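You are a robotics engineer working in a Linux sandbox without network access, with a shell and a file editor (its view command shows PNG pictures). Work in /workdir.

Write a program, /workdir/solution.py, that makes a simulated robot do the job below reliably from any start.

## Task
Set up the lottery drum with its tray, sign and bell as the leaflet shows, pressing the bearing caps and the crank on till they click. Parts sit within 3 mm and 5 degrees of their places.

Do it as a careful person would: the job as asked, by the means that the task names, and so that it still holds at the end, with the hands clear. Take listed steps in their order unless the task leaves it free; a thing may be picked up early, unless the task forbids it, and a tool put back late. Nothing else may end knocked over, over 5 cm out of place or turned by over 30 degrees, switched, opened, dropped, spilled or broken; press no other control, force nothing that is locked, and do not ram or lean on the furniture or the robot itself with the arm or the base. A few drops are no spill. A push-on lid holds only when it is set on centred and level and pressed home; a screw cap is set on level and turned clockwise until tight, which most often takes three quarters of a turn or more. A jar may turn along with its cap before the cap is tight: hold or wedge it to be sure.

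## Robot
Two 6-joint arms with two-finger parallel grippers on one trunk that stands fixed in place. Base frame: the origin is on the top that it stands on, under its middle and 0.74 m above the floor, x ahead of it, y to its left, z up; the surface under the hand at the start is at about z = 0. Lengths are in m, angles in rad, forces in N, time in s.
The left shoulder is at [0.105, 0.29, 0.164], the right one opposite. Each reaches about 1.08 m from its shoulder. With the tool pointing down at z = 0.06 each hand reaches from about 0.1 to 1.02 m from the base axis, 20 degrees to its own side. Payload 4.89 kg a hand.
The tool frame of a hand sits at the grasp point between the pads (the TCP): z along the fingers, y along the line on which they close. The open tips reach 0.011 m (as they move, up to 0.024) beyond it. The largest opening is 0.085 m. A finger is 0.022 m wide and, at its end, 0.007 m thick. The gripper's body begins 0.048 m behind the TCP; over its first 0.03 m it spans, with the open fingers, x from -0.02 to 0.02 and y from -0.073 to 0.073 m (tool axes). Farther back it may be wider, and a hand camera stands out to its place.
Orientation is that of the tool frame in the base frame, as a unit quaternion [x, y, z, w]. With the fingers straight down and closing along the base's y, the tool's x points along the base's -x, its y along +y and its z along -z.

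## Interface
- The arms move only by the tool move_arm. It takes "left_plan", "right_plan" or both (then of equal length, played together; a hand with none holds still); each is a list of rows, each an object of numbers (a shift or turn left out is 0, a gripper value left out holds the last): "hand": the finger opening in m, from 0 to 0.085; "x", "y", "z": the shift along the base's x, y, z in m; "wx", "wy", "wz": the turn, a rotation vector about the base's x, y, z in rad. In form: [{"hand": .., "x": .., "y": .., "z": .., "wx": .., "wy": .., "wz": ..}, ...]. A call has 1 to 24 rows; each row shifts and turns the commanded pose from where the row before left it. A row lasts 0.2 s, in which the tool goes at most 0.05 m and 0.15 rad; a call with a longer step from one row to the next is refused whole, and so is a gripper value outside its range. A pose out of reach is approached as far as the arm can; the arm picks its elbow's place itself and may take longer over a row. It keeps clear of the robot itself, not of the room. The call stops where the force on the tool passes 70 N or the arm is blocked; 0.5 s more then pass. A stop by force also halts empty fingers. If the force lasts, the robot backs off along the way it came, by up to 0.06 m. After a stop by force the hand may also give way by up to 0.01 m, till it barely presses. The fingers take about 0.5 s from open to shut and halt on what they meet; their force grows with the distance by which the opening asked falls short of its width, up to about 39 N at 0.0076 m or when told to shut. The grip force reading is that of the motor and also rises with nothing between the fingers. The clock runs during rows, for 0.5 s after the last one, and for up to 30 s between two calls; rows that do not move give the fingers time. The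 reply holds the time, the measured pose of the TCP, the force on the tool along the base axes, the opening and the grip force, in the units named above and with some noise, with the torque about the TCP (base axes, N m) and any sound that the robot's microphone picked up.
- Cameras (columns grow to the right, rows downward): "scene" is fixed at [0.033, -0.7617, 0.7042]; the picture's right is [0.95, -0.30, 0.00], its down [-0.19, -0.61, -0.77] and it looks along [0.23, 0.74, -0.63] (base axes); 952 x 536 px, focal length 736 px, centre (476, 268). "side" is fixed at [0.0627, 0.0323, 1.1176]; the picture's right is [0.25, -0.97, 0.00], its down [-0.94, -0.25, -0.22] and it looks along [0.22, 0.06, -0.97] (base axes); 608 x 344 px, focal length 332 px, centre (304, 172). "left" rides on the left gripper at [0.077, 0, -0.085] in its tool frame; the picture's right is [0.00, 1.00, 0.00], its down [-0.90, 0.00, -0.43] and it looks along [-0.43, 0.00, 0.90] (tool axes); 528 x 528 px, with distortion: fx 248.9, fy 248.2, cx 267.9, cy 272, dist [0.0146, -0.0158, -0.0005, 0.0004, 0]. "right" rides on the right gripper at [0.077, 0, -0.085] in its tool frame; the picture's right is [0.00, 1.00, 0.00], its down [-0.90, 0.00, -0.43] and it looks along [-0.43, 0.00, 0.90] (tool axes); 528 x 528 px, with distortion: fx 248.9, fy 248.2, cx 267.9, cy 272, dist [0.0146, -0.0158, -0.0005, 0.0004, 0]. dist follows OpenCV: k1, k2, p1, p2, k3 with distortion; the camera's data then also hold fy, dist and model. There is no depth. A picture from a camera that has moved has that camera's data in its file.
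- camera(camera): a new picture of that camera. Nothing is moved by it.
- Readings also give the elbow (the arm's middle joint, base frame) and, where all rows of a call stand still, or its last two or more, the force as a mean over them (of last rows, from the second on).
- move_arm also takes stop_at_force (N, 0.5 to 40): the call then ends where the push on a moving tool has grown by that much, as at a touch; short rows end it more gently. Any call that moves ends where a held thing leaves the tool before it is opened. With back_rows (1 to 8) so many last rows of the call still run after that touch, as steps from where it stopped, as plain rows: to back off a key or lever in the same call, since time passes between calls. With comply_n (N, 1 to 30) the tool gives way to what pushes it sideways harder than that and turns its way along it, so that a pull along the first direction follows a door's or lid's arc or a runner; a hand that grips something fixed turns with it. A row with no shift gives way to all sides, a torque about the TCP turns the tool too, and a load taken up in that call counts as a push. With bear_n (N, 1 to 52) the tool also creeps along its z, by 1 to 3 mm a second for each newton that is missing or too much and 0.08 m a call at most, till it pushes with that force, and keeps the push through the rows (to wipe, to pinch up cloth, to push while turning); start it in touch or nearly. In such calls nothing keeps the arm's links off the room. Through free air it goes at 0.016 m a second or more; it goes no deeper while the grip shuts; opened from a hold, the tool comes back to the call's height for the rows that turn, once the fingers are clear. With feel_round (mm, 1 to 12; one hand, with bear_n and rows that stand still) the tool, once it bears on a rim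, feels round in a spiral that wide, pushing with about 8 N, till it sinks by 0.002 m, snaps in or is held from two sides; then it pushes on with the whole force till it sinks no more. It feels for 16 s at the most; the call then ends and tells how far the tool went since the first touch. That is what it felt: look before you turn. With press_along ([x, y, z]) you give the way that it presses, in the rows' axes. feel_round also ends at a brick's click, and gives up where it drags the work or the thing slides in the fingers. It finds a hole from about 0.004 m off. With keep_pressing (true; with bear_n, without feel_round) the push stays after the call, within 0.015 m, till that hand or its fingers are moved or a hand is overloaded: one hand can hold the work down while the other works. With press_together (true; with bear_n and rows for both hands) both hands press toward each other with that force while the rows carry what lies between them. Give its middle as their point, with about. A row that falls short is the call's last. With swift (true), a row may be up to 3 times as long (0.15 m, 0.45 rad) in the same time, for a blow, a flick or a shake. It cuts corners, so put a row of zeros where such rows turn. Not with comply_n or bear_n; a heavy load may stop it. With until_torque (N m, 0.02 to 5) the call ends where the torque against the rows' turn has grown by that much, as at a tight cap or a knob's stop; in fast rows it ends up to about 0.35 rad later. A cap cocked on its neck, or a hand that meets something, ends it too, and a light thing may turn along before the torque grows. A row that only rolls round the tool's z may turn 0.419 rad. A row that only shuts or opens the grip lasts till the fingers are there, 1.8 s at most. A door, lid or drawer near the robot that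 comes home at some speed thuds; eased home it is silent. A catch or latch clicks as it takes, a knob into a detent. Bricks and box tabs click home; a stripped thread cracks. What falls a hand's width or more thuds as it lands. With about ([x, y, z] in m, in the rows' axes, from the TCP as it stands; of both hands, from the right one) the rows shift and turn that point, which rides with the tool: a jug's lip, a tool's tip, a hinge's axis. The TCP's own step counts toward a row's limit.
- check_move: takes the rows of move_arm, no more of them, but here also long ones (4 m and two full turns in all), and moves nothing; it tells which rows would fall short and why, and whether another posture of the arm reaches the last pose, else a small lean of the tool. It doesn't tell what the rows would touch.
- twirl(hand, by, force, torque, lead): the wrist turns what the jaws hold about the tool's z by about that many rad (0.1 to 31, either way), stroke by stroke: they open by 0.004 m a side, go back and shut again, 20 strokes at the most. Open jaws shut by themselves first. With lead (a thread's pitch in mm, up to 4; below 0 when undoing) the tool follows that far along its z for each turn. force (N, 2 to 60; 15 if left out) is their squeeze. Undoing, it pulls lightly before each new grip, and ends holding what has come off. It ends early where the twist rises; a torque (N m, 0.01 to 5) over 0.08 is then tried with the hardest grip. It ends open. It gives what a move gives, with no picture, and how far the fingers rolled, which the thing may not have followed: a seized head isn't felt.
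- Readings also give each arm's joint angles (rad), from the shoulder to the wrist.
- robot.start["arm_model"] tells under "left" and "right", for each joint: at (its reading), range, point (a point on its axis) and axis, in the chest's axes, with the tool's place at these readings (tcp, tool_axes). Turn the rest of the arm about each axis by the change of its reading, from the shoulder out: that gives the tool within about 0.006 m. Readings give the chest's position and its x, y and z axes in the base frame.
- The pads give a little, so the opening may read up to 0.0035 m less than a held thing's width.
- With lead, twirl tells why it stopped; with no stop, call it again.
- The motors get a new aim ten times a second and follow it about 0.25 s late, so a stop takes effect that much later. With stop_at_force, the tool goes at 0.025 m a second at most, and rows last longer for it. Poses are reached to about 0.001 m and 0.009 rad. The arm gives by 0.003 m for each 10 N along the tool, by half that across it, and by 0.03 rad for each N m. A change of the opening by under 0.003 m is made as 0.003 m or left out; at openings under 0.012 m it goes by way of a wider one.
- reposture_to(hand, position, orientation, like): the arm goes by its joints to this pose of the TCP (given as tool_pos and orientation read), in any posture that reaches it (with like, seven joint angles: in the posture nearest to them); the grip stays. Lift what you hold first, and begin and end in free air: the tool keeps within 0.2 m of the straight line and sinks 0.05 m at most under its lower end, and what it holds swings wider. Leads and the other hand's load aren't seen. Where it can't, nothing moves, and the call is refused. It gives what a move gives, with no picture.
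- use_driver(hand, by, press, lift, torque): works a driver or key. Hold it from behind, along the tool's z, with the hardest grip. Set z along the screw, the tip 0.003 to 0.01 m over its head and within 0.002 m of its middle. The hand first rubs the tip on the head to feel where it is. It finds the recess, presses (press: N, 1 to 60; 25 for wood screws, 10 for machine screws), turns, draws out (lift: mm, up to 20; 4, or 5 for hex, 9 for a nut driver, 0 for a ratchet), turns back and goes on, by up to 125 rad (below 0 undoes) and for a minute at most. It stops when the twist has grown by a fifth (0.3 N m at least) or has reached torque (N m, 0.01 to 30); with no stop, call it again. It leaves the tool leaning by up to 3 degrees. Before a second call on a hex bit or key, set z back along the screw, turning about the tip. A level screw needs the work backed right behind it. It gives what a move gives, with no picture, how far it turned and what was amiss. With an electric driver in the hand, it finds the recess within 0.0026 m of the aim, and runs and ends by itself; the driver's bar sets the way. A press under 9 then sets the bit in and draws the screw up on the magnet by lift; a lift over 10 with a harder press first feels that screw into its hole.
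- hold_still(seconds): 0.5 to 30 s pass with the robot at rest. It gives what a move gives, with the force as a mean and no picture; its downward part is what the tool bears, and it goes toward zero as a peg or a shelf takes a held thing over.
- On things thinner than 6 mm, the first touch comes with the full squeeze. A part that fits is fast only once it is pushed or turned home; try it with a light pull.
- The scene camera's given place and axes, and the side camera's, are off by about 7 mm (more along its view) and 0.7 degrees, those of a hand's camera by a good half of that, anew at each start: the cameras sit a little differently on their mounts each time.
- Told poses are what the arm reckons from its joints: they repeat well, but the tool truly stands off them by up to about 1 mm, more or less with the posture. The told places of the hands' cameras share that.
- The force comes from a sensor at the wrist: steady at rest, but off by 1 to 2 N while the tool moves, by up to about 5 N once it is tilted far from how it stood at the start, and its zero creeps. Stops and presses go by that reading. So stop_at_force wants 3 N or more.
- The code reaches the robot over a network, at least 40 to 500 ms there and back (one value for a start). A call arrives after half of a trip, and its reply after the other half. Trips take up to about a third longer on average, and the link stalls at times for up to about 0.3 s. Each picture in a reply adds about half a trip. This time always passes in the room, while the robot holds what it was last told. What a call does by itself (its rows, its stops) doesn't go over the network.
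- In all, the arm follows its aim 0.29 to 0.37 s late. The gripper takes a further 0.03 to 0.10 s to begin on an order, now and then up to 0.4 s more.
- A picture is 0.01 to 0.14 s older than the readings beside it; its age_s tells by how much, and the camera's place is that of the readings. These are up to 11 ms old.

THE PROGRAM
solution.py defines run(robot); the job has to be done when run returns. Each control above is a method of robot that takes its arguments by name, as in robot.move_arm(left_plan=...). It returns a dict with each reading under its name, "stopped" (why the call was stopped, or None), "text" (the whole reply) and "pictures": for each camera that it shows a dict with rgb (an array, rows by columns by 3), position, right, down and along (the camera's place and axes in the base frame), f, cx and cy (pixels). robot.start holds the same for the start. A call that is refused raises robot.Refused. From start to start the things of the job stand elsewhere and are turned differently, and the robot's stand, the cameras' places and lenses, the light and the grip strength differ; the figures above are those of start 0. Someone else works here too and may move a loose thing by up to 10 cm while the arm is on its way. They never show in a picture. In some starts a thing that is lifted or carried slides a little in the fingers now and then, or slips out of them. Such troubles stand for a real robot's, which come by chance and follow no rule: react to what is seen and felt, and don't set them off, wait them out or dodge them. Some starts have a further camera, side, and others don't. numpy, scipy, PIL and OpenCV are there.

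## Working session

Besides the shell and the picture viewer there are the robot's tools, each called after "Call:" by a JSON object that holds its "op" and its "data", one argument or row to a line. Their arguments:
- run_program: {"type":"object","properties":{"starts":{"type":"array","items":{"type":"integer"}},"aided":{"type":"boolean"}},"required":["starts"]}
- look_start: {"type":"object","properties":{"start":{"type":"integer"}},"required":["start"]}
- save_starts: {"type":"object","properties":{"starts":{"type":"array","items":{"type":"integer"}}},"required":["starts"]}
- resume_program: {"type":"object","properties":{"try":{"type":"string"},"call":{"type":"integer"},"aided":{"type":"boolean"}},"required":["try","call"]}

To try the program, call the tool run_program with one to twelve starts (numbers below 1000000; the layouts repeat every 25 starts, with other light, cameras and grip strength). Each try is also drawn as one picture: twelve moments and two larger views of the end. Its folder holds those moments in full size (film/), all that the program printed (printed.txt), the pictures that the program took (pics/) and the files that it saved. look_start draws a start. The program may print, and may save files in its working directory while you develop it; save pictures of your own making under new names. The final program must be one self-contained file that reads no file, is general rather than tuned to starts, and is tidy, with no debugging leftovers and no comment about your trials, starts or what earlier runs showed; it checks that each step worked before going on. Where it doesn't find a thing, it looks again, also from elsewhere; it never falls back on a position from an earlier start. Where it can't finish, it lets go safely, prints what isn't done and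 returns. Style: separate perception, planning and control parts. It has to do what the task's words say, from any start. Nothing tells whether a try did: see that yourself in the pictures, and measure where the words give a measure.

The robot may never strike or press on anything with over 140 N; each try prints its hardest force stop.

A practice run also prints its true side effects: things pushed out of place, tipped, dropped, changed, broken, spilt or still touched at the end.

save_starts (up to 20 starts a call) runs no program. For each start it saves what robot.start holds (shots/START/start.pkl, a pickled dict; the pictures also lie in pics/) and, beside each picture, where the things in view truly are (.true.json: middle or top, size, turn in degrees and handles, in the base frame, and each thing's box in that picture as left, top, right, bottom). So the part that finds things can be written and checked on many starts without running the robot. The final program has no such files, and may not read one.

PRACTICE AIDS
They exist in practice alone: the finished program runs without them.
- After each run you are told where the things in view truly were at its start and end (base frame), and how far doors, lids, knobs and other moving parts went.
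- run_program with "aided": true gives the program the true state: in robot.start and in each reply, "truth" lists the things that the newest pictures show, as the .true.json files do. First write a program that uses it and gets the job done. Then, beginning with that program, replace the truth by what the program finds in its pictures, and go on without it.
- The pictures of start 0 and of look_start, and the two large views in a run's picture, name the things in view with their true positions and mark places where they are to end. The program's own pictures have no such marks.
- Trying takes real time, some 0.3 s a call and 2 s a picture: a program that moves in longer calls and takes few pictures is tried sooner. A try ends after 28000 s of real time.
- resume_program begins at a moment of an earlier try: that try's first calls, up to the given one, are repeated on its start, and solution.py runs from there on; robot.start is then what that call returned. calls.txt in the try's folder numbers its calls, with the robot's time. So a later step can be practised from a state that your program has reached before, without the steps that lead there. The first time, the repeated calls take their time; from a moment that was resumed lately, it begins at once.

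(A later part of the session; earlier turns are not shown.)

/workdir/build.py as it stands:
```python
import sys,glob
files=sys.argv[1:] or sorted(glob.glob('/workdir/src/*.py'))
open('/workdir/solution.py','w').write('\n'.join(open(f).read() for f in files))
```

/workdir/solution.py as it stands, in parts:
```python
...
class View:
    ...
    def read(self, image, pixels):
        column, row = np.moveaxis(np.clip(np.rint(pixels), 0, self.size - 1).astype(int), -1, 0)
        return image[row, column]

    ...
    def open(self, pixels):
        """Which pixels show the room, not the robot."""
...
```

```bash
cd /workdir && cat src/h_fitter.py && python build.py src/*.py exp/trace.py && python -c "import ast;ast.parse(open('solution.py').read())"
```

```text
HARDEST_PRESS = 52.0


def _ring(radius, count):
    return [radius * np.array([np.cos(angle), np.sin(angle)]) for angle in np.arange(count) * 2 * np.pi / count]


# Where a part is tried, aside from where its seat is seen: on the base's top, and across the axle.
PECKS = [offset for radius, count in ((1.0, 6), (1.9, 11), (2.9, 12)) for offset in _ring(0, 1) + _ring(radius * MM, count)]
CRANK_PECKS = np.array([(0, 0), (0, 2.5), (2.5, 0), (0, -2.5), (-2.5, 0), (0, 5), (2.5, 2.5), (-2.5, 2.5), (0, 7.5)]) * MM


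def in_pads(tool, pose, grasp):
    """A part's pose in the tool's frame once the pads have centred and squared it."""
    error = inverse(pose @ grasp.tool) @ tool
    slide = np.r_[error[:3, 3], Rotation.from_matrix(error[:3, :3]).as_rotvec()] * (1, 0, 1, 0, 1, 0)
    return inverse(grasp.tool @ twist(slide))


class Fitter:
    """The skills of the job: to pick, to set down, to seat, to press and to turn.  Each checks its outcome."""

    def __init__(self, lookout):
        self.lookout, self.pilot, self.arms, self.scene = lookout, lookout.pilot, lookout.arms, lookout.scene

    def _approach(self, hand, goal, opening=None):
        """Brings a hand down to a pose after a look from above.  Gives that view and one from the pose."""
        self.pilot.go_over(hand, goal, opening)
        views = [self.pilot.view(hand)]
        sunk = self._track(hand, views)
        self.lookout.review(views[0])
        self.pilot.come_down(hand, shift(z=sunk) @ goal)
        views.append(self.pilot.view(hand))
        self._track(hand, views)
        return views

    def _track(self, hand, views):
        """Follows up where a held part is in the fingers.  Tells how much lower it hangs than it did."""
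        load = self.pilot.loads[hand]
        if load is None:
            return 0.0
        if self.arms.opening(hand) < 0.4 * load.grasp.width:
            raise Trouble("the hand lost its hold")
        pose = slid_in_hand(load.shape, load.gripped, views)
        self.pilot.loads[hand] = load._replace(pose=pose)
        views[-1].loads = self.pilot.carried()
        return (self.arms.pose(hand) @ (load.pose - pose))[2, 3]

    def _leave(self, hand, opening):
        self.arms.set_fingers(hand, opening)
        self.arms.straight(hand, backed_off(self.arms.aim[hand], STAND_OFF), 0.01)

    def pick(self, name, carry):
        arms, scene, hand, grasp = self.arms, self.scene, carry.hand, carry.grasp
        shape = kind_of(name).shape
        views = self._approach(hand, backed_off(scene.poses[name] @ grasp.tool, STAND_OFF), carry.opening)
        self.lookout.measure(name, views[1:])
        tool = scene.poses[name] @ grasp.tool
        try:
            if arms.feel(hand, backed_off(tool, 0.75 * STAND_OFF), 6, 0.005) or arms.feel(hand, tool, 6, 0.005):
                raise Trouble("the fingers met something on the way to it")
            arms.settle(hand, tool)
            held = in_pads(arms.pose(hand), scene.poses[name], grasp)
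            if between_pads(shape, scene.poses[name], self.pilot.view(hand)) < 0.3:
                raise Trouble("it is not between the fingers")
            arms.set_fingers(hand, (grasp.width - 8 * MM) * (grasp.width > 0.014))  # empty fingers reach farther as they shut
            if abs(arms.opening(hand) - grasp.width) > 4.5 * MM:
                raise Trouble("the fingers did not shut on it")
            arms.set_fingers(hand, 0)
        except Trouble:
            scene.doubtful.add(name)
            self._leave(hand, carry.opening)
            raise
        self.pilot.loads[hand] = Load(shape, held, held, name, grasp, carry.target)
        scene.remove(name)
        if arms.feel(hand, shift(z=LIFT) @ arms.aim[hand], 15, 0.005):
            raise Trouble("it did not lift freely")

    def note_drops(self):
        """Gives up the loads that are no longer between the fingers."""
        for hand, load in self.pilot.loads.items():
            if load:
                with contextlib.suppress(Trouble):
                    self.arms.rest(hand)
                if self.arms.opening(hand) < 0.4 * load.grasp.width:
                    print(f"The {load.name} slipped out of the {hand} hand.")
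                    self.pilot.loads[hand] = None
                    self.scene.add(load.name, shift(*self.arms.pose(hand)[:2, 3]) @ kind_of(load.name).rests[0])
                    self.scene.doubtful.add(load.name)

    def _let_go(self, hand, pose, holder=None):
        load = self.pilot.loads[hand]
        self.pilot.loads[hand] = None
        self.scene.add(load.name, pose, holder)
        self._leave(hand, release_opening(load.grasp))

    def set_down(self, hand, stop):
        """Sets the held part down on the table."""
        arms, loads = self.arms, self.pilot.loads
        self._approach(hand, shift(z=0.025) @ stop @ inverse(loads[hand].pose))
        tool = stop @ inverse(loads[hand].pose)
        if not arms.feel(hand, shift(z=0.012) @ tool, 4) and not arms.feel(hand, shift(z=-0.012) @ tool, 4, 1.5 * MM):
            raise Trouble("it did not come to rest on the table")
        self.scene.doubtful.add(loads[hand].name)
        self._let_go(hand, stop)

    def drag(self, name, drag):
        """Draws a part over the table with the shut fingertips."""
        arms, scene, hand = self.arms, self.scene, drag.hand
        self._approach(hand, shift(z=0.03) @ drag.tool, 0.0)
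        scene.doubtful.add(name)
        if arms.feel(hand, shift(z=-4 * MM) @ drag.tool, 4, 1.5 * MM):
            arms.feel(hand, shift(*drag.way - MM * Z) @ arms.aim[hand], 15, 0.005)
            scene.move(name, shift(*(arms.pose(hand) - drag.tool)[:2, 3]) @ scene.poses[name])
        arms.nudge({hand: 0.05 * Z}, 5)

    def _tool_for(self, hand, relative, out=0.0):
        """The tool's pose with the held part at a pose on the base, or so far out of it."""
        load = self.pilot.loads[hand]
        return self.scene.poses["base"] @ shift(*out * STEPS[load.name].side) @ relative @ inverse(load.pose)

    def _short_of(self, hand, relative):
        """How far the held part has yet to slide to a pose on the base."""
        load = self.pilot.loads[hand]
        now = inverse(self.scene.poses["base"]) @ self.arms.pose(hand) @ load.pose
        return (now - relative)[:3, 3] @ STEPS[load.name].side

    def _line_up(self, hand, relative, out):
        """Takes the held part straight out so far from a pose on the base, and then exactly before that pose."""
        arms, load, tool = self.arms, self.pilot.loads[hand], self._tool_for(hand, relative, out)
        way = (out - self._short_of(hand, relative)) * self.scene.poses["base"][:3, :3] @ STEPS[load.name].side
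        arms.play({hand: rows_to(arms.aim[hand], shift(*way) @ arms.aim[hand], 0.005) + [tool] * 2})
        arms.settle(hand, tool, load.pose[:3, 3])

    def _peck(self, hand, relative, out):
        """Lowers the held part toward a pose on the base from so far over it.  Tells how far over it it lands."""
        self._line_up(hand, relative, out)
        landed = self.arms.feel(hand, shift(z=-out - 0.01) @ self.arms.aim[hand], 6, 1.2 * MM)
        return self._short_of(hand, relative) if landed else -np.inf

    def _slide_in(self, hand, relative):
        """Lowers the held part into its seat.  Where it lands on the rim, it is lifted and tried a little aside."""
        entry, landings = STEPS[self.pilot.loads[hand].name].entry, []
        self.arms.feel(hand, self._tool_for(hand, relative, entry + 3 * MM), 5, 0.005)
        out = self._short_of(hand, relative) + 1.5 * MM
        for offset in PECKS:
            landings.append(self._peck(hand, shift(*offset) @ relative, out))
            if not -7 * MM < landings[-1] < entry + 0.015:
                break
            if landings[-1] < np.clip(max(landings) - 0.75 * entry, min(0.3 * entry, 3 * MM), 0.012):
                return
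            out = min(landings) + entry + 2 * MM
        self._line_up(hand, relative, out + 0.012)
        self.scene.doubtful.add("base")
        raise Misfit("it did not go into its seat")

    def seat(self, hand, target):
        """Lowers the held part into its place on the base and lets go."""
        name, relative = self.pilot.loads[hand].name, inverse(self.scene.poses["base"]) @ target
        hover = self._tool_for(hand, relative, 0.11 if name == "drum" else STEPS[name].entry + 0.025)
        self.lookout.measure("base", self._approach(hand, hover))
        self._slide_in(hand, relative)
        self._let_go(hand, self.scene.poses["base"] @ relative, "base")

    def press_cap(self, name):
        """Presses a seated cap down with the shut fingertips, harder and harder, until it clicks."""
        arms, clicks, lift = self.arms, self.arms.clicks, 0.025
        poses, costs = cap_presses(self.scene.seat(name), np.sign(STEPS[name].seat[0, 3]))
        hand, over = self.pilot.go_to_best(HANDS, [shift(z=lift) @ pose for pose in poses], costs, 0.0, 2 * MM)
        touched = arms.feel(hand, shift(z=-lift - 6 * MM) @ over, 5, 2 * MM)
        seated = touched and arms.pose(hand)[2, 3] < over[2, 3] - lift + 4 * MM
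        for force in np.linspace(16, HARDEST_PRESS, 5) if seated else []:
            if arms.clicks == clicks:
                arms.bear(hand, -Z, force)
        arms.nudge({hand: 0.05 * Z}, 5)
        if arms.clicks == clicks:
            self.scene.doubtful.add(name)
            raise Trouble("it did not click" if seated else "it does not sit on its post")

    def _push_on(self, hand, relative, stand):
        """Pushes the held crank along the axle against the other hand, the harder the farther on it is.

        Tells whether it went home; if not, it is drawn off again.
        """
        arms, helper, clicks, entry = self.arms, OTHER[hand], self.arms.clicks, STEPS["crank"].entry
        side, zeros = self.scene.poses["base"][:3, 0], {each: arms.force(each) for each in HANDS}

        def left():
            return self._short_of(hand, relative) + (stand - arms.pose(helper))[:3, 3] @ side

        for _ in range(45):
            push = (arms.force(hand) - zeros[hand]) @ side
            if arms.clicks > clicks or push > np.interp(left(), (4 * MM, 11 * MM), (HARDEST_PRESS, 10)) or left() < -7 * MM:
                break
            arms.creep(hand, -1.3 * MM * side, zeros[hand], stand)
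        home = arms.clicks > clicks or (push > HARDEST_PRESS and left() < 2 * MM)
        arms.unload(zeros)
        for _ in range(0 if home else 16):
            if left() < entry + 2 * MM:
                arms.creep(hand, 2 * MM * side, zeros[hand], stand)
        return home

    def press_crank(self, hand, target, backing):
        """Presses the held crank onto the axle until it clicks, while the other hand backs the axle's far end."""
        arms, scene, helper, entry = self.arms, self.scene, OTHER[hand], STEPS["crank"].entry
        relative, behind = inverse(scene.poses["base"]) @ target, inverse(scene.poses["base"]) @ backing
        views = self._approach(helper, scene.poses["base"] @ shift(-BACKING_GAP) @ behind, 0.0)
        views += self._approach(hand, self._tool_for(hand, relative, entry + 0.008))
        self.lookout.measure("base", views)
        stand = scene.poses["base"] @ behind
        try:
            if arms.feel(helper, stand, 4, 2 * MM):
                if gap(stand, arms.pose(helper))[0] > 3 * MM:
                    raise Trouble("the hand behind the axle met something")
                stand = arms.pose(helper)
            for offset in CRANK_PECKS:
                arms.settle(helper, stand)
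                self._line_up(hand, shift(0, *offset) @ relative, entry + 4 * MM)
                if self._push_on(hand, relative, stand):
                    break
            else:
                self._line_up(hand, relative, entry + 0.008)
                raise Misfit("it did not click")
        finally:
            arms.nudge({helper: -BACKING_GAP * scene.poses["base"][:3, 0]}, 2)
        self._let_go(hand, scene.poses["base"] @ relative, "drum")

    def turn_drum(self, goal, span, tolerance):
        """Turns the mounted drum by its faces to an angle, from within a span of where it was."""
        arms, scene, opening = self.arms, self.scene, DRUM_GRIP.width * MM + RELEASE_GAP
        for _ in range(8):
            missing = wrap(goal - self.lookout.drum_roll(span))
            if abs(missing) < tolerance:
                return
            stroke = plan_stroke(self.pilot.spaces(*scene.group("drum")), scene.seat("drum"), missing)
            if stroke is None:
                return
            hand, span = stroke.hand, 45 * DEG if "crank" in scene.group("drum") else 20 * DEG
            self.pilot.make_way(hand, *stroke.poses[::8])
            self._approach(hand, backed_off(stroke.poses[0], STAND_OFF), opening)
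            try:
                if not arms.feel(hand, stroke.poses[0], 5, 0.005):
                    arms.settle(hand, stroke.poses[0])
                    arms.set_fingers(hand, 0)
                    start = arms.pose(hand)
                    arms.play({hand: stroke.poses[1:]}, stop_at_force=20)
                    scene.move("drum", arms.pose(hand) @ inverse(start) @ scene.poses["drum"])
            finally:
                self._leave(hand, opening)
```

Call:
{"op": "run_program", "data": {
  "starts": [150,151,152,153,154,155,156,157,158,159,160,161],
  "aided": true
}}

```text
start 150: the program ran to its end; ended at 1055 s after 587 calls; force stops 0; side effects: none; picture: runs/024_start150/film.png
truly, at the start (base frame, m): lottery drum base middle [0.409, 0.011, 0.016], turned -82.0 degrees; drum post middle [0.43, 0.295, 0.074], turned 29.0 degrees; drum post middle [0.456, 0.247, 0.074], turned 29.0 degrees; lottery drum middle [0.452, -0.213, 0.069], turned 92.0 degrees; ball tray middle [0.188, -0.053, 0.01], turned 2.0 degrees; hand bell middle [0.348, -0.351, 0.048], turned -112.0 degrees; prize sign middle [0.403, 0.343, 0.06], turned 29.0 degrees; bearing cap middle [0.179, 0.058, 0.011], turned -93.0 degrees; bearing cap middle [0.268, 0.34, 0.011], turned -128.0 degrees; drum crank middle [0.312, -0.241, 0.011], turned -150.0 degrees; lottery drum leaflet middle [0.641, 0.052, 0.133], turned -84.0 degrees; post rack middle [0.43, 0.295, 0.012], turned -61.0 degrees
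truly, at the end (base frame, m): lottery drum base middle [0.409, 0.011, 0.016], turned -82.0 degrees; drum post middle [0.448, -0.023, 0.072], turned 8.0 degrees; drum post middle [0.438, 0.055, 0.072], turned 8.0 degrees; lottery drum middle [0.444, 0.006, 0.117], turned 9.0 degrees; ball tray middle [0.335, 0.001, 0.027], turned -82.0 degrees; hand bell middle [0.33, 0.086, 0.07], turned -155.0 degrees; prize sign middle [0.436, 0.104, 0.058], turned -82.0 degrees; bearing cap middle [0.438, 0.055, 0.139], turned 8.0 degrees; bearing cap middle [0.448, -0.023, 0.139], turned -172.0 degrees; drum crank middle [0.453, -0.064, 0.094], turned -173.0 degrees
587 1055s The lottery drum is set up.
587 1055s END 587 calls 1055s cpu 82 pics 94

start 151: the program ran to its end; ended at 897 s after 521 calls; force stops 0; side effects: none; picture: runs/024_start151/film.png
truly, at the start (base frame, m): lottery drum base middle [0.339, -0.017, 0.016], turned 87.0 degrees; drum post middle [0.207, 0.212, 0.074], turned 9.0 degrees; drum post middle [0.216, 0.157, 0.074], turned 9.0 degrees; lottery drum middle [0.42, -0.246, 0.069], turned 89.0 degrees; ball tray middle [0.131, -0.025, 0.01], turned -73.0 degrees; hand bell middle [0.482, -0.374, 0.048], turned -161.0 degrees; prize sign middle [0.198, 0.266, 0.06], turned 9.0 degrees; bearing cap middle [0.126, 0.185, 0.011], turned 83.0 degrees; bearing cap middle [0.465, 0.347, 0.011], turned -43.0 degrees; drum crank middle [0.28, -0.254, 0.011], turned -163.0 degrees; lottery drum leaflet middle [0.59, 0.031, 0.133], turned -79.0 degrees; post rack middle [0.207, 0.212, 0.012], turned -81.0 degrees
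truly, at the end (base frame, m): lottery drum base middle [0.339, -0.017, 0.016], turned 87.0 degrees; drum post middle [0.306, 0.024, 0.072], turned -3.0 degrees; drum post middle [0.302, -0.054, 0.072], turned -3.0 degrees; lottery drum middle [0.304, -0.006, 0.117], turned -3.0 degrees; ball tray middle [0.412, -0.02, 0.027], turned -93.0 degrees; hand bell middle [0.403, -0.104, 0.07], turned -162.0 degrees; prize sign middle [0.297, -0.103, 0.058], turned 87.0 degrees; bearing cap middle [0.306, 0.024, 0.139], turned -2.0 degrees; bearing cap middle [0.302, -0.054, 0.139], turned -3.0 degrees; drum crank middle [0.307, 0.065, 0.094], turned -179.0 degrees
521 896s The lottery drum is set up.
521 896s END 521 calls 896s cpu 86 pics 94

start 152: the program ran to its end; ended at 1032 s after 540 calls; force stops 0; side effects: none; picture: runs/024_start152/film.png
truly, at the start (base frame, m): lottery drum base middle [0.305, 0.073, 0.016], turned -91.0 degrees; drum post middle [0.402, 0.34, 0.074], turned 2.0 degrees; drum post middle [0.404, 0.285, 0.074], turned 2.0 degrees; lottery drum middle [0.458, -0.193, 0.069], turned 109.0 degrees; ball tray middle [0.066, 0.222, 0.01], turned -83.0 degrees; hand bell middle [0.112, -0.193, 0.048], turned 151.0 degrees; prize sign middle [0.4, 0.395, 0.06], turned 2.0 degrees; bearing cap middle [0.194, 0.342, 0.011], turned -29.0 degrees; bearing cap middle [0.299, 0.456, 0.011], turned -152.0 degrees; drum crank middle [0.224, -0.183, 0.011], turned 161.0 degrees; lottery drum leaflet middle [0.623, 0.064, 0.133], turned -80.0 degrees; post rack middle [0.402, 0.34, 0.012], turned -88.0 degrees
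truly, at the end (base frame, m): lottery drum base middle [0.305, 0.073, 0.016], turned -91.0 degrees; drum post middle [0.34, 0.034, 0.072], turned -1.0 degrees; drum post middle [0.341, 0.112, 0.072], turned 0.0 degrees; lottery drum middle [0.34, 0.065, 0.117], turned -1.0 degrees; ball tray middle [0.231, 0.074, 0.027], turned -91.0 degrees; hand bell middle [0.239, 0.157, 0.07], turned 152.0 degrees; prize sign middle [0.346, 0.161, 0.058], turned -90.0 degrees; bearing cap middle [0.34, 0.034, 0.139], turned 0.0 degrees; bearing cap middle [0.341, 0.112, 0.139], turned 0.0 degrees; drum crank middle [0.339, -0.006, 0.094], turned 1.0 degrees
540 1032s The lottery drum is set up.
540 1032s END 540 calls 1032s cpu 115 pics 95

start 153: the program ran to its end; ended at 953 s after 532 calls; force stops 0; side effects: none; picture: runs/024_start153/film.png
truly, at the start (base frame, m): lottery drum base middle [0.241, -0.046, 0.016], turned 176.0 degrees; drum post middle [0.262, 0.197, 0.074], turned 24.0 degrees; drum post middle [0.285, 0.147, 0.074], turned 24.0 degrees; lottery drum middle [0.36, -0.255, 0.069], turned 96.0 degrees; ball tray middle [0.233, 0.409, 0.01], turned 75.0 degrees; hand bell middle [0.192, -0.357, 0.048], turned 100.0 degrees; prize sign middle [0.24, 0.248, 0.06], turned 24.0 degrees; bearing cap middle [0.139, 0.244, 0.011], turned 124.0 degrees; bearing cap middle [0.099, 0.135, 0.011], turned 29.0 degrees; drum crank middle [0.191, -0.238, 0.011], turned -178.0 degrees; lottery drum leaflet middle [0.563, 0.047, 0.133], turned -83.0 degrees; post rack middle [0.262, 0.197, 0.012], turned -66.0 degrees
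truly, at the end (base frame, m): lottery drum base middle [0.241, -0.046, 0.016], turned 176.0 degrees; drum post middle [0.199, -0.077, 0.072], turned 86.0 degrees; drum post middle [0.277, -0.083, 0.072], turned 86.0 degrees; lottery drum middle [0.229, -0.079, 0.117], turned -92.0 degrees; ball tray middle [0.247, 0.028, 0.027], turned -4.0 degrees; hand bell middle [0.331, 0.015, 0.07], turned 84.0 degrees; prize sign middle [0.326, -0.094, 0.058], turned -5.0 degrees; bearing cap middle [0.199, -0.077, 0.139], turned 86.0 degrees; bearing cap middle [0.277, -0.083, 0.139], turned -94.0 degrees; drum crank middle [0.158, -0.074, 0.094], turned -91.0 degrees
532 953s The lottery drum is set up.
532 953s END 532 calls 953s cpu 95 pics 94

start 154: the program ran to its end; ended at 1252 s after 617 calls; force stops 0; side effects: none; picture: runs/024_start154/film.png
truly, at the start (base frame, m): lottery drum base middle [0.374, -0.001, 0.016], turned -77.0 degrees; drum post middle [0.276, 0.271, 0.074], turned 41.0 degrees; drum post middle [0.312, 0.229, 0.074], turned 41.0 degrees; lottery drum middle [0.435, -0.234, 0.069], turned 106.0 degrees; ball tray middle [0.094, 0.039, 0.01], turned 93.0 degrees; hand bell middle [0.236, -0.356, 0.048], turned -141.0 degrees; prize sign middle [0.24, 0.313, 0.06], turned 41.0 degrees; bearing cap middle [0.063, 0.156, 0.011], turned 77.0 degrees; bearing cap middle [0.228, -0.052, 0.011], turned -16.0 degrees; drum crank middle [0.198, -0.197, 0.011], turned 175.0 degrees; lottery drum leaflet middle [0.611, 0.039, 0.133], turned -83.0 degrees; post rack middle [0.276, 0.271, 0.012], turned -49.0 degrees
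truly, at the end (base frame, m): lottery drum base middle [0.374, -0.001, 0.016], turned -77.0 degrees; drum post middle [0.417, -0.031, 0.072], turned 13.0 degrees; drum post middle [0.399, 0.045, 0.072], turned 13.0 degrees; lottery drum middle [0.411, -0.001, 0.117], turned -167.0 degrees; ball tray middle [0.303, -0.018, 0.027], turned 103.0 degrees; hand bell middle [0.288, 0.065, 0.07], turned -149.0 degrees; prize sign middle [0.393, 0.094, 0.058], turned 103.0 degrees; bearing cap middle [0.399, 0.045, 0.139], turned -167.0 degrees; bearing cap middle [0.417, -0.031, 0.139], turned 13.0 degrees; drum crank middle [0.427, -0.07, 0.094], turned -168.0 degrees
617 1252s The lottery drum is set up.
617 1252s END 617 calls 1252s cpu 114 pics 100

start 155: the program ran to its end; ended at 1027 s after 625 calls; force stops 0; side effects: none; picture: runs/024_start155/film.png
truly, at the start (base frame, m): lottery drum base middle [0.403, 0.223, 0.016], turned -97.0 degrees; drum post middle [0.51, 0.446, 0.074], turned -4.0 degrees; drum post middle [0.506, 0.391, 0.074], turned -4.0 degrees; lottery drum middle [0.383, -0.019, 0.069], turned 67.0 degrees; ball tray middle [0.503, 0.624, 0.01], turned 14.0 degrees; hand bell middle [0.123, 0.05, 0.048], turned 38.0 degrees; prize sign middle [0.514, 0.501, 0.06], turned -4.0 degrees; bearing cap middle [0.383, 0.49, 0.011], turned -111.0 degrees; bearing cap middle [0.269, 0.389, 0.011], turned -68.0 degrees; drum crank middle [0.185, 0.172, 0.011], turned -161.0 degrees; lottery drum leaflet middle [0.637, 0.197, 0.133], turned -98.0 degrees; post rack middle [0.51, 0.446, 0.012], turned -94.0 degrees
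truly, at the end (base frame, m): lottery drum base middle [0.403, 0.223, 0.016], turned -97.0 degrees; drum post middle [0.433, 0.18, 0.072], turned -6.0 degrees; drum post middle [0.442, 0.258, 0.072], turned -6.0 degrees; lottery drum middle [0.437, 0.21, 0.117], turned 169.0 degrees; ball tray middle [0.329, 0.231, 0.027], turned 84.0 degrees; hand bell middle [0.345, 0.317, 0.07], turned 79.0 degrees; prize sign middle [0.452, 0.306, 0.058], turned 83.0 degrees; bearing cap middle [0.442, 0.258, 0.139], turned -6.0 degrees; bearing cap middle [0.433, 0.18, 0.139], turned 174.0 degrees; drum crank middle [0.43, 0.139, 0.094], turned -6.0 degrees
117 203s tray: it is not between the fingers.
340 568s crank: the hand lost its hold.
341 569s The crank slipped out of the right hand.
625 1026s The lottery drum is set up.
625 1026s END 625 calls 1026s cpu 121 pics 122

start 156: the program ran to its end; ended at 1102 s after 536 calls; force stops 0; side effects: none; picture: runs/024_start156/film.png
truly, at the start (base frame, m): lottery drum base middle [0.252, -0.02, 0.016], turned -168.0 degrees; drum post middle [0.422, 0.237, 0.074], turned 0.0 degrees; drum post middle [0.423, 0.182, 0.074], turned 0.0 degrees; lottery drum middle [0.43, -0.29, 0.069], turned 69.0 degrees; ball tray middle [0.239, 0.207, 0.01], turned -46.0 degrees; hand bell middle [0.215, -0.327, 0.048], turned -111.0 degrees; prize sign middle [0.422, 0.292, 0.06], turned 0.0 degrees; bearing cap middle [0.554, 0.305, 0.011], turned 91.0 degrees; bearing cap middle [0.327, 0.205, 0.011], turned -97.0 degrees; drum crank middle [0.219, -0.233, 0.011], turned -158.0 degrees; lottery drum leaflet middle [0.595, 0.001, 0.133], turned -91.0 degrees; post rack middle [0.422, 0.237, 0.012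], turned -90.0 degrees
truly, at the end (base frame, m): lottery drum base middle [0.252, -0.02, 0.016], turned -168.0 degrees; drum post middle [0.221, -0.063, 0.072], turned -78.0 degrees; drum post middle [0.297, -0.046, 0.072], turned -78.0 degrees; lottery drum middle [0.25, -0.057, 0.117], turned 91.0 degrees; ball tray middle [0.237, 0.053, 0.027], turned 12.0 degrees; hand bell middle [0.32, 0.064, 0.07], turned -74.0 degrees; prize sign middle [0.345, -0.039, 0.058], turned -168.0 degrees; bearing cap middle [0.22, -0.063, 0.139], turned 102.0 degrees; bearing cap middle [0.298, -0.046, 0.139], turned -78.0 degrees; drum crank middle [0.181, -0.072, 0.094], turned -71.0 degrees
433 890s sign: the bell had been moved.
536 1102s The lottery drum is set up.
536 1102s END 536 calls 1102s cpu 79 pics 87

start 157: the program ran to its end; ended at 1158 s after 584 calls; force stops 0; side effects: none; picture: runs/024_start157/film.png
truly, at the start (base frame, m): lottery drum base middle [0.282, 0.027, 0.016], turned -82.0 degrees; drum post middle [0.355, 0.308, 0.074], turned 16.0 degrees; drum post middle [0.37, 0.255, 0.074], turned 16.0 degrees; lottery drum middle [0.372, -0.179, 0.069], turned 107.0 degrees; ball tray middle [0.172, 0.24, 0.01], turned -153.0 degrees; hand bell middle [0.155, -0.244, 0.048], turned 30.0 degrees; prize sign middle [0.34, 0.361, 0.06], turned 16.0 degrees; bearing cap middle [0.09, 0.023, 0.011], turned -108.0 degrees; bearing cap middle [0.316, 0.484, 0.011], turned 102.0 degrees; drum crank middle [0.239, -0.15, 0.011], turned -171.0 degrees; stand shelf middle [0.432, -0.472, 0.021], turned -82.0 degrees; lottery drum leaflet middle [0.557, 0.104, 0.133], turned -81.0 degrees; stand shelf middle [0.348, -0.485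, 0.021], turned -82.0 degrees; post rack middle [0.355, 0.308, 0.012], turned -74.0 degrees
truly, at the end (base frame, m): lottery drum base middle [0.282, 0.027, 0.016], turned -82.0 degrees; drum post middle [0.322, -0.007, 0.072], turned 8.0 degrees; drum post middle [0.311, 0.071, 0.072], turned 8.0 degrees; lottery drum middle [0.318, 0.022, 0.117], turned 9.0 degrees; ball tray middle [0.209, 0.017, 0.027], turned -82.0 degrees; hand bell middle [0.205, 0.103, 0.07], turned 5.0 degrees; prize sign middle [0.31, 0.119, 0.058], turned -82.0 degrees; bearing cap middle [0.311, 0.071, 0.139], turned 8.0 degrees; bearing cap middle [0.322, -0.007, 0.139], turned 8.0 degrees; drum crank middle [0.327, -0.048, 0.094], turned 164.0 degrees
584 1158s The lottery drum is set up.
584 1158s END 584 calls 1158s cpu 82 pics 94

start 158: the program ran to its end; ended at 903 s after 492 calls; force stops 0; side effects: none; picture: runs/024_start158/film.png
truly, at the start (base frame, m): lottery drum base middle [0.284, 0.067, 0.016], turned -159.0 degrees; drum post middle [0.401, 0.326, 0.074], turned 15.0 degrees; drum post middle [0.415, 0.273, 0.074], turned 15.0 degrees; lottery drum middle [0.45, -0.141, 0.069], turned 102.0 degrees; ball tray middle [0.211, 0.327, 0.01], turned -80.0 degrees; hand bell middle [0.299, -0.226, 0.048], turned 45.0 degrees; prize sign middle [0.387, 0.38, 0.06], turned 15.0 degrees; bearing cap middle [0.385, 0.537, 0.011], turned 29.0 degrees; bearing cap middle [0.196, 0.248, 0.011], turned -128.0 degrees; drum crank middle [0.318, -0.131, 0.011], turned -169.0 degrees; lottery drum leaflet middle [0.611, 0.101, 0.133], turned -82.0 degrees; post rack middle [0.401, 0.326, 0.012], turned -75.0 degrees
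truly, at the end (base frame, m): lottery drum base middle [0.284, 0.067, 0.016], turned -159.0 degrees; drum post middle [0.26, 0.02, 0.072], turned -69.0 degrees; drum post middle [0.333, 0.048, 0.072], turned -69.0 degrees; lottery drum middle [0.287, 0.031, 0.117], turned -67.0 degrees; ball tray middle [0.257, 0.136, 0.027], turned -159.0 degrees; hand bell middle [0.339, 0.159, 0.07], turned 35.0 degrees; prize sign middle [0.38, 0.061, 0.058], turned -159.0 degrees; bearing cap middle [0.333, 0.048, 0.139], turned 111.0 degrees; bearing cap middle [0.26, 0.02, 0.139], turned 112.0 degrees; drum crank middle [0.221, 0.005, 0.094], turned -67.0 degrees
492 903s The lottery drum is set up.
492 903s END 492 calls 903s cpu 79 pics 90

start 159: the program ran to its end; ended at 945 s after 529 calls; force stops 0; side effects: none; picture: runs/024_start159/film.png
truly, at the start (base frame, m): lottery drum base middle [0.203, -0.063, 0.016], turned 73.0 degrees; drum post middle [0.471, 0.065, 0.074], turned -13.0 degrees; drum post middle [0.459, 0.012, 0.074], turned -13.0 degrees; lottery drum middle [0.391, -0.348, 0.069], turned 56.0 degrees; ball tray middle [0.304, 0.354, 0.01], turned 175.0 degrees; hand bell middle [0.155, -0.349, 0.048], turned -175.0 degrees; prize sign middle [0.483, 0.119, 0.06], turned -13.0 degrees; bearing cap middle [0.274, 0.124, 0.011], turned 138.0 degrees; bearing cap middle [0.245, 0.254, 0.011], turned -97.0 degrees; drum crank middle [0.212, -0.274, 0.011], turned -172.0 degrees; lottery drum leaflet middle [0.619, -0.105, 0.133], turned -96.0 degrees; post rack middle [0.471, 0.065, 0.012], turned -103.0 degrees; stand shelf middle [0.364, -0.613, 0.021], turned -96.0 degrees
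truly, at the end (base frame, m): lottery drum base middle [0.203, -0.063, 0.016], turned 73.0 degrees; drum post middle [0.181, -0.015, 0.072], turned -17.0 degrees; drum post middle [0.158, -0.09, 0.072], turned -17.0 degrees; lottery drum middle [0.172, -0.043, 0.117], turned 167.0 degrees; ball tray middle [0.274, -0.085, 0.027], turned -107.0 degrees; hand bell middle [0.243, -0.163, 0.07], turned -142.0 degrees; prize sign middle [0.141, -0.135, 0.058], turned 73.0 degrees; bearing cap middle [0.158, -0.091, 0.139], turned 163.0 degrees; bearing cap middle [0.181, -0.015, 0.139], turned -18.0 degrees; drum crank middle [0.193, 0.025, 0.094], turned 168.0 degrees
529 945s The lottery drum is set up.
529 945s END 529 calls 945s cpu 88 pics 96

start 160: the program ran to its end; ended at 935 s after 531 calls; force stops 0; side effects: none; picture: runs/024_start160/film.png
truly, at the start (base frame, m): lottery drum base middle [0.3, -0.004, 0.016], turned -13.0 degrees; drum post middle [0.361, 0.297, 0.074], turned 3.0 degrees; drum post middle [0.365, 0.242, 0.074], turned 3.0 degrees; lottery drum middle [0.411, -0.271, 0.069], turned 110.0 degrees; ball tray middle [0.15, 0.181, 0.01], turned -93.0 degrees; hand bell middle [0.103, -0.228, 0.048], turned 62.0 degrees; prize sign middle [0.358, 0.352, 0.06], turned 3.0 degrees; bearing cap middle [0.058, 0.12, 0.011], turned -55.0 degrees; bearing cap middle [0.25, 0.346, 0.011], turned 162.0 degrees; drum crank middle [0.212, -0.24, 0.011], turned 163.0 degrees; post rack middle [0.361, 0.297, 0.012], turned -87.0 degrees; lottery drum leaflet middle [0.578, -0.029, 0.133], turned -83.0 degrees; stand shelf middle [0.454, -0.527, 0.021], turned -82.0 degrees
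truly, at the end (base frame, m): lottery drum base middle [0.3, -0.004, 0.016], turned -13.0 degrees; drum post middle [0.346, 0.022, 0.072], turned 77.0 degrees; drum post middle [0.269, 0.039, 0.072], turned 77.0 degrees; lottery drum middle [0.316, 0.028, 0.117], turned -122.0 degrees; ball tray middle [0.283, -0.076, 0.027], turned -13.0 degrees; hand bell middle [0.202, -0.051, 0.07], turned 38.0 degrees; prize sign middle [0.224, 0.055, 0.058], turned -13.0 degrees; bearing cap middle [0.346, 0.022, 0.139], turned -103.0 degrees; bearing cap middle [0.269, 0.039, 0.139], turned 77.0 degrees; drum crank middle [0.386, 0.012, 0.094], turned -111.0 degrees
531 935s The lottery drum is set up.
531 935s END 531 calls 935s cpu 92 pics 90

start 161: the program ran to its end; ended at 1051 s after 560 calls; force stops 0; side effects: none; picture: runs/024_start161/film.png
truly, at the start (base frame, m): lottery drum base middle [0.33, 0.019, 0.016], turned -179.0 degrees; drum post middle [0.439, 0.311, 0.074], turned 10.0 degrees; drum post middle [0.448, 0.256, 0.074], turned 10.0 degrees; lottery drum middle [0.381, -0.221, 0.069], turned 91.0 degrees; ball tray middle [0.282, 0.227, 0.01], turned 33.0 degrees; hand bell middle [0.211, -0.309, 0.048], turned -23.0 degrees; prize sign middle [0.429, 0.365, 0.06], turned 10.0 degrees; bearing cap middle [0.149, 0.109, 0.011], turned 34.0 degrees; bearing cap middle [0.446, 0.187, 0.011], turned 69.0 degrees; drum crank middle [0.167, -0.146, 0.011], turned -166.0 degrees; post rack middle [0.439, 0.311, 0.012], turned -80.0 degrees; lottery drum leaflet middle [0.619, 0.001, 0.133], turned -92.0 degrees
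truly, at the end (base frame, m): lottery drum base middle [0.33, 0.019, 0.016], turned -179.0 degrees; drum post middle [0.291, -0.016, 0.072], turned 91.0 degrees; drum post middle [0.37, -0.015, 0.072], turned 91.0 degrees; lottery drum middle [0.322, -0.015, 0.117], turned 88.0 degrees; ball tray middle [0.33, 0.093, 0.027], turned 0.0 degrees; hand bell middle [0.415, 0.089, 0.07], turned 13.0 degrees; prize sign middle [0.419, -0.02, 0.058], turned -180.0 degrees; bearing cap middle [0.37, -0.015, 0.139], turned 91.0 degrees; bearing cap middle [0.291, -0.016, 0.139], turned -90.0 degrees; drum crank middle [0.251, -0.015, 0.094], turned 90.0 degrees
420 781s bell: the hand lost its hold.
421 782s The bell slipped out of the left hand.
560 1051s The lottery drum is set up.
560 1051s END 560 calls 1051s cpu 109 pics 104
```

View /workdir/runs/024_start160/film.png

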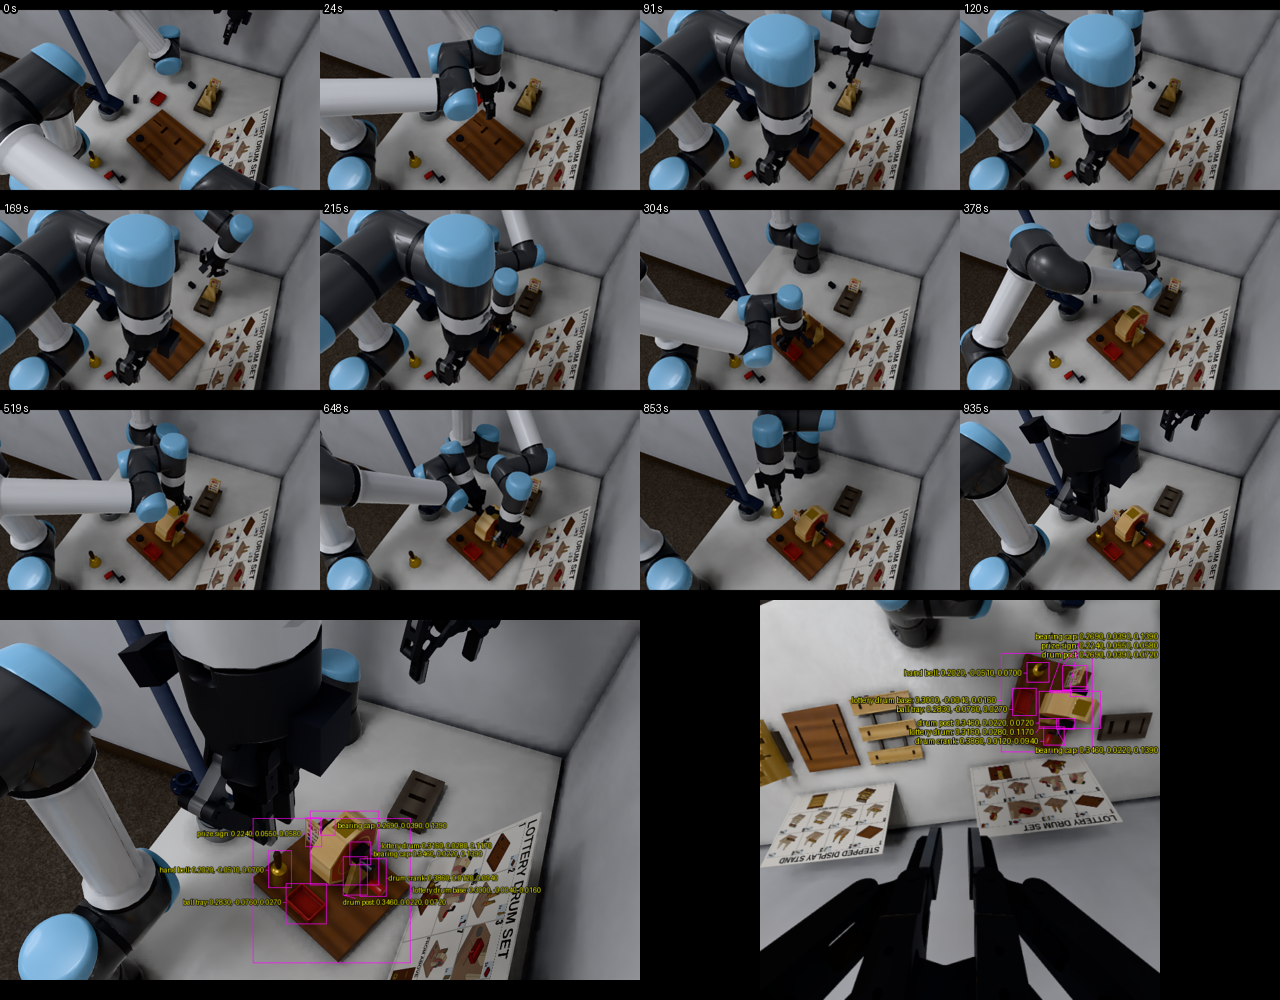

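```bash
cd /workdir && for s in 150 151 152 153 154 155 156 157 158 159 160 161; do echo == $s; grep -n "checkpoint before last look" -A60 runs/024_start$s/trace.txt | grep -E "truth|drum roll" | cut -c1-140 | tail -8; done
```

```text
== 150
242- 578 1040s   truth base [ 0.1 -0.  16. ] yaw -0.1 tilt 0 [0.0, 0.031]
244- 578 1040s   truth tray [ -0.4 -74.7  27. ] yaw -0.1 tilt 0 [0.017, 0.037]
246- 578 1040s   truth sign [-88.2  39.7  58. ] yaw -0.1 tilt 0 [0.008, 0.108]
248- 578 1040s   truth bell [-85.3 -67.8  70. ] yaw -73.1 tilt 0 [0.022, 0.118]
253- 584 1046s     truth base [ 0.1 -0.  16. ] yaw -0.1 tilt 0 [0.0, 0.031]
255- 584 1046s    drum roll 1.3
256- 584 1046s    truth drum [ 10.   33.9 117. ] yaw 90.9 tilt 90 [0.046, 0.188]
257- 584 1046s    truth crank [80.6 33.  94. ] yaw -91.1 tilt 90 [0.06, 0.128]
== 151
227- 511  884s   truth base [-0.6 -0.6 16. ] yaw 0.1 tilt 0 [0.0, 0.031]
229- 511  884s   truth tray [  0.4 -73.7  27. ] yaw -179.9 tilt 0 [0.017, 0.037]
231- 511  884s   truth sign [-88.7  36.6  58. ] yaw 0.1 tilt 3 [0.008, 0.108]
233- 511  884s   truth bell [-83.9 -69.3  70. ] yaw 111.1 tilt 0 [0.022, 0.118]
238- 519  893s     truth base [-0.2 -0.7 16. ] yaw 0.1 tilt 0 [0.0, 0.031]
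240- 519  893s    drum roll -0.8
241- 519  893s    truth drum [  8.9  34.9 117. ] yaw -89.9 tilt 90 [0.046, 0.188]
242- 519  893s    truth crank [79.9 35.8 94. ] yaw 94.1 tilt 90 [0.06, 0.128]
== 152
235- 532 1021s   truth base [-0.2 -0.2 16. ] yaw -0.5 tilt 0 [0.0, 0.031]
237- 532 1021s   truth tray [ -0.5 -74.2  27. ] yaw -0.5 tilt 0 [0.017, 0.037]
239- 532 1021s   truth sign [-88.5  40.   58. ] yaw 0.5 tilt 0 [0.008, 0.108]
241- 532 1021s   truth bell [-83.6 -67.   70. ] yaw -117.5 tilt 0 [0.022, 0.118]
246- 538 1028s     truth base [ 0.3 -0.1 16. ] yaw -0.3 tilt 0 [0.0, 0.031]
248- 538 1028s    drum roll 1.2
249- 538 1028s    truth drum [  7.9  35.  117. ] yaw 89.7 tilt 90 [0.038, 0.196]
250- 538 1028s    truth crank [78.9 34.9 94. ] yaw 91.7 tilt 90 [0.06, 0.128]
== 153
232- 510  910s     truth base [-0.4  0.5 16. ] yaw 0.1 tilt 0 [0.0, 0.031]
234- 510  910s    drum roll -6.4
235- 510  910s    truth drum [  9.1  35.2 117. ] yaw -89.9 tilt 90 [0.04, 0.194]
236- 510  910s    truth crank [80.5 32.4 94. ] yaw -89.9 tilt 90 [0.059, 0.129]
241- 530  949s     truth base [-0.3  0.4 16. ] yaw 0.1 tilt 0 [0.0, 0.031]
243- 530  949s    drum roll 0.6
244- 530  949s    truth drum [  9.3  34.2 117. ] yaw 92.1 tilt 90 [0.047, 0.187]
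245- 530  949s    truth crank [80.5 34.3 94. ] yaw 93.1 tilt 90 [0.06, 0.128]
== 154
257- 598 1220s   truth tray [  1.3 -73.7  27. ] yaw -180.0 tilt 0 [0.017, 0.037]
259- 598 1220s   truth sign [-87.6  39.1  58. ] yaw -180.0 tilt 0 [0.008, 0.108]
261- 598 1220s   truth bell [-82.9 -69.7  70. ] yaw -72.0 tilt 0 [0.022, 0.118]
265- 608 1236s   truth bell [-82.9 -69.7  70. ] yaw -72.0 tilt 0 [0.022, 0.118]
270- 615 1246s     truth base [ 0.1 -0.3 16. ] yaw 0.1 tilt 0 [0.0, 0.031]
272- 615 1246s    drum roll -1.0
273- 615 1246s    truth drum [  8.4  35.7 117. ] yaw -89.9 tilt 90 [0.046, 0.188]
274- 615 1246s    truth crank [79.2 35.9 94. ] yaw -90.9 tilt 90 [0.06, 0.128]
== 155
294- 602  990s     truth base [ 0.5  0.9 16. ] yaw -0.9 tilt 0 [0.0, 0.031]
296- 602  990s    drum roll -5.3
297- 602  990s    truth drum [  9.9  36.1 117. ] yaw -89.9 tilt 90 [0.041, 0.193]
298- 602  990s    truth crank [81.4 34.7 94. ] yaw -90.9 tilt 90 [0.06, 0.128]
303- 623 1020s     truth base [-0.5  0.9 16. ] yaw -0.2 tilt 0 [0.0, 0.031]
305- 623 1020s    drum roll 1.9
306- 623 1020s    truth drum [  8.4  36.2 117. ] yaw -94.2 tilt 90 [0.047, 0.187]
307- 623 1020s    truth crank [79.7 37.6 94. ] yaw 90.8 tilt 90 [0.06, 0.128]
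== 156
228- 514 1054s     truth base [-0.2  0.4 16. ] yaw 0.1 tilt 0 [0.0, 0.031]
230- 514 1054s    drum roll -8.3
231- 514 1054s    truth drum [  9.4  36.2 117. ] yaw -89.9 tilt 90 [0.038, 0.196]
232- 514 1054s    truth crank [80.1 32.5 94. ] yaw -89.9 tilt 90 [0.059, 0.129]
237- 534 1097s     truth base [-0.1 -0.5 16. ] yaw 0.2 tilt 0 [0.0, 0.031]
239- 534 1097s    drum roll -0.1
240- 534 1097s    truth drum [  9.4  35.3 117. ] yaw -100.8 tilt 90 [0.047, 0.187]
241- 534 1097s    truth crank [80.  35.9 94. ] yaw 97.2 tilt 90 [0.06, 0.128]
== 157
247- 562 1115s     truth base [-0.4 -0.7 16. ] yaw 0.1 tilt 0 [0.0, 0.031]
249- 562 1115s    drum roll 4.3
250- 562 1115s    truth drum [  9.5  34.3 117. ] yaw 90.1 tilt 90 [0.043, 0.191]
251- 562 1115s    truth crank [80.2 34.6 94. ] yaw 91.1 tilt 90 [0.06, 0.128]
256- 582 1153s     truth base [-0.5 -0.9 16. ] yaw 0.1 tilt 0 [0.0, 0.031]
258- 582 1153s    drum roll 2.6
259- 582 1153s    truth drum [  9.4  34.  117. ] yaw 91.1 tilt 90 [0.045, 0.189]
260- 582 1153s    truth crank [79.9 33.3 94. ] yaw -113.9 tilt 90 [0.06, 0.128]
== 158
219- 468  859s     truth base [-0.5 -0.7 16. ] yaw -0.5 tilt 0 [0.0, 0.031]
221- 468  859s    drum roll 8.5
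222- 468  859s    truth drum [  9.   34.3 117. ] yaw 89.5 tilt 90 [0.038, 0.195]
223- 468  859s    truth crank [80.1 37.5 94. ] yaw 90.5 tilt 90 [0.059, 0.129]
228- 489  893s     truth base [-0.1 -0.8 16. ] yaw -0.2 tilt 0 [0.0, 0.031]
230- 489  893s    drum roll 1.0
231- 489  893s    truth drum [ 10.2  33.8 117. ] yaw 91.8 tilt 90 [0.047, 0.187]
232- 489  893s    truth crank [81.1 34.1 94. ] yaw 91.8 tilt 90 [0.06, 0.128]
== 159
234- 508  914s     truth base [-1.2 -0.5 16. ] yaw 0.0 tilt 0 [0.0, 0.031]
236- 508  914s    drum roll 7.7
237- 508  914s    truth drum [  7.8  34.7 117. ] yaw 90.0 tilt 90 [0.039, 0.195]
238- 508  914s    truth crank [79.1 37.7 94. ] yaw 90.0 tilt 90 [0.059, 0.129]
243- 527  941s     truth base [-1.4 -0.7 16. ] yaw 0.1 tilt 0 [0.0, 0.031]
245- 527  941s    drum roll 0.8
246- 527  941s    truth drum [  8.6  34.8 117. ] yaw 94.1 tilt 90 [0.047, 0.188]
247- 527  941s    truth crank [79.7 34.7 94. ] yaw 95.1 tilt 90 [0.06, 0.128]
== 160
231- 511  906s     truth base [-0.   0.2 16. ] yaw -0.2 tilt 0 [0.0, 0.031]
233- 511  906s    drum roll 3.5
234- 511  906s    truth drum [  8.5  35.  117. ] yaw 90.8 tilt 90 [0.044, 0.19]
235- 511  906s    truth crank [79.8 36.9 94. ] yaw 90.8 tilt 90 [0.059, 0.129]
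240- 529  931s     truth base [ 0.1  0.5 16. ] yaw -0.1 tilt 0 [0.0, 0.031]
242- 529  931s    drum roll -0.1
243- 529  931s    truth drum [  8.5  35.3 117. ] yaw -109.1 tilt 90 [0.047, 0.187]
244- 529  931s    truth crank [80.3 35.4 94. ] yaw -98.1 tilt 90 [0.06, 0.128]
== 161
251- 538 1013s     truth base [ 1.1  0.4 16. ] yaw 0.6 tilt 0 [0.0, 0.031]
253- 538 1013s    drum roll 8.5
254- 538 1013s    truth drum [  8.3  35.4 117. ] yaw 89.6 tilt 90 [0.038, 0.196]
255- 538 1013s    truth crank [79.3 37.9 94. ] yaw 89.6 tilt 90 [0.059, 0.129]
260- 558 1044s     truth base [ 0.4  0.1 16. ] yaw 0.6 tilt 0 [0.0, 0.031]
262- 558 1044s    drum roll -0.4
263- 558 1044s    truth drum [  8.7  34.  117. ] yaw -92.4 tilt 90 [0.047, 0.187]
264- 558 1044s    truth crank [79.7 33.6 94. ] yaw -90.4 tilt 90 [0.06, 0.128]
```

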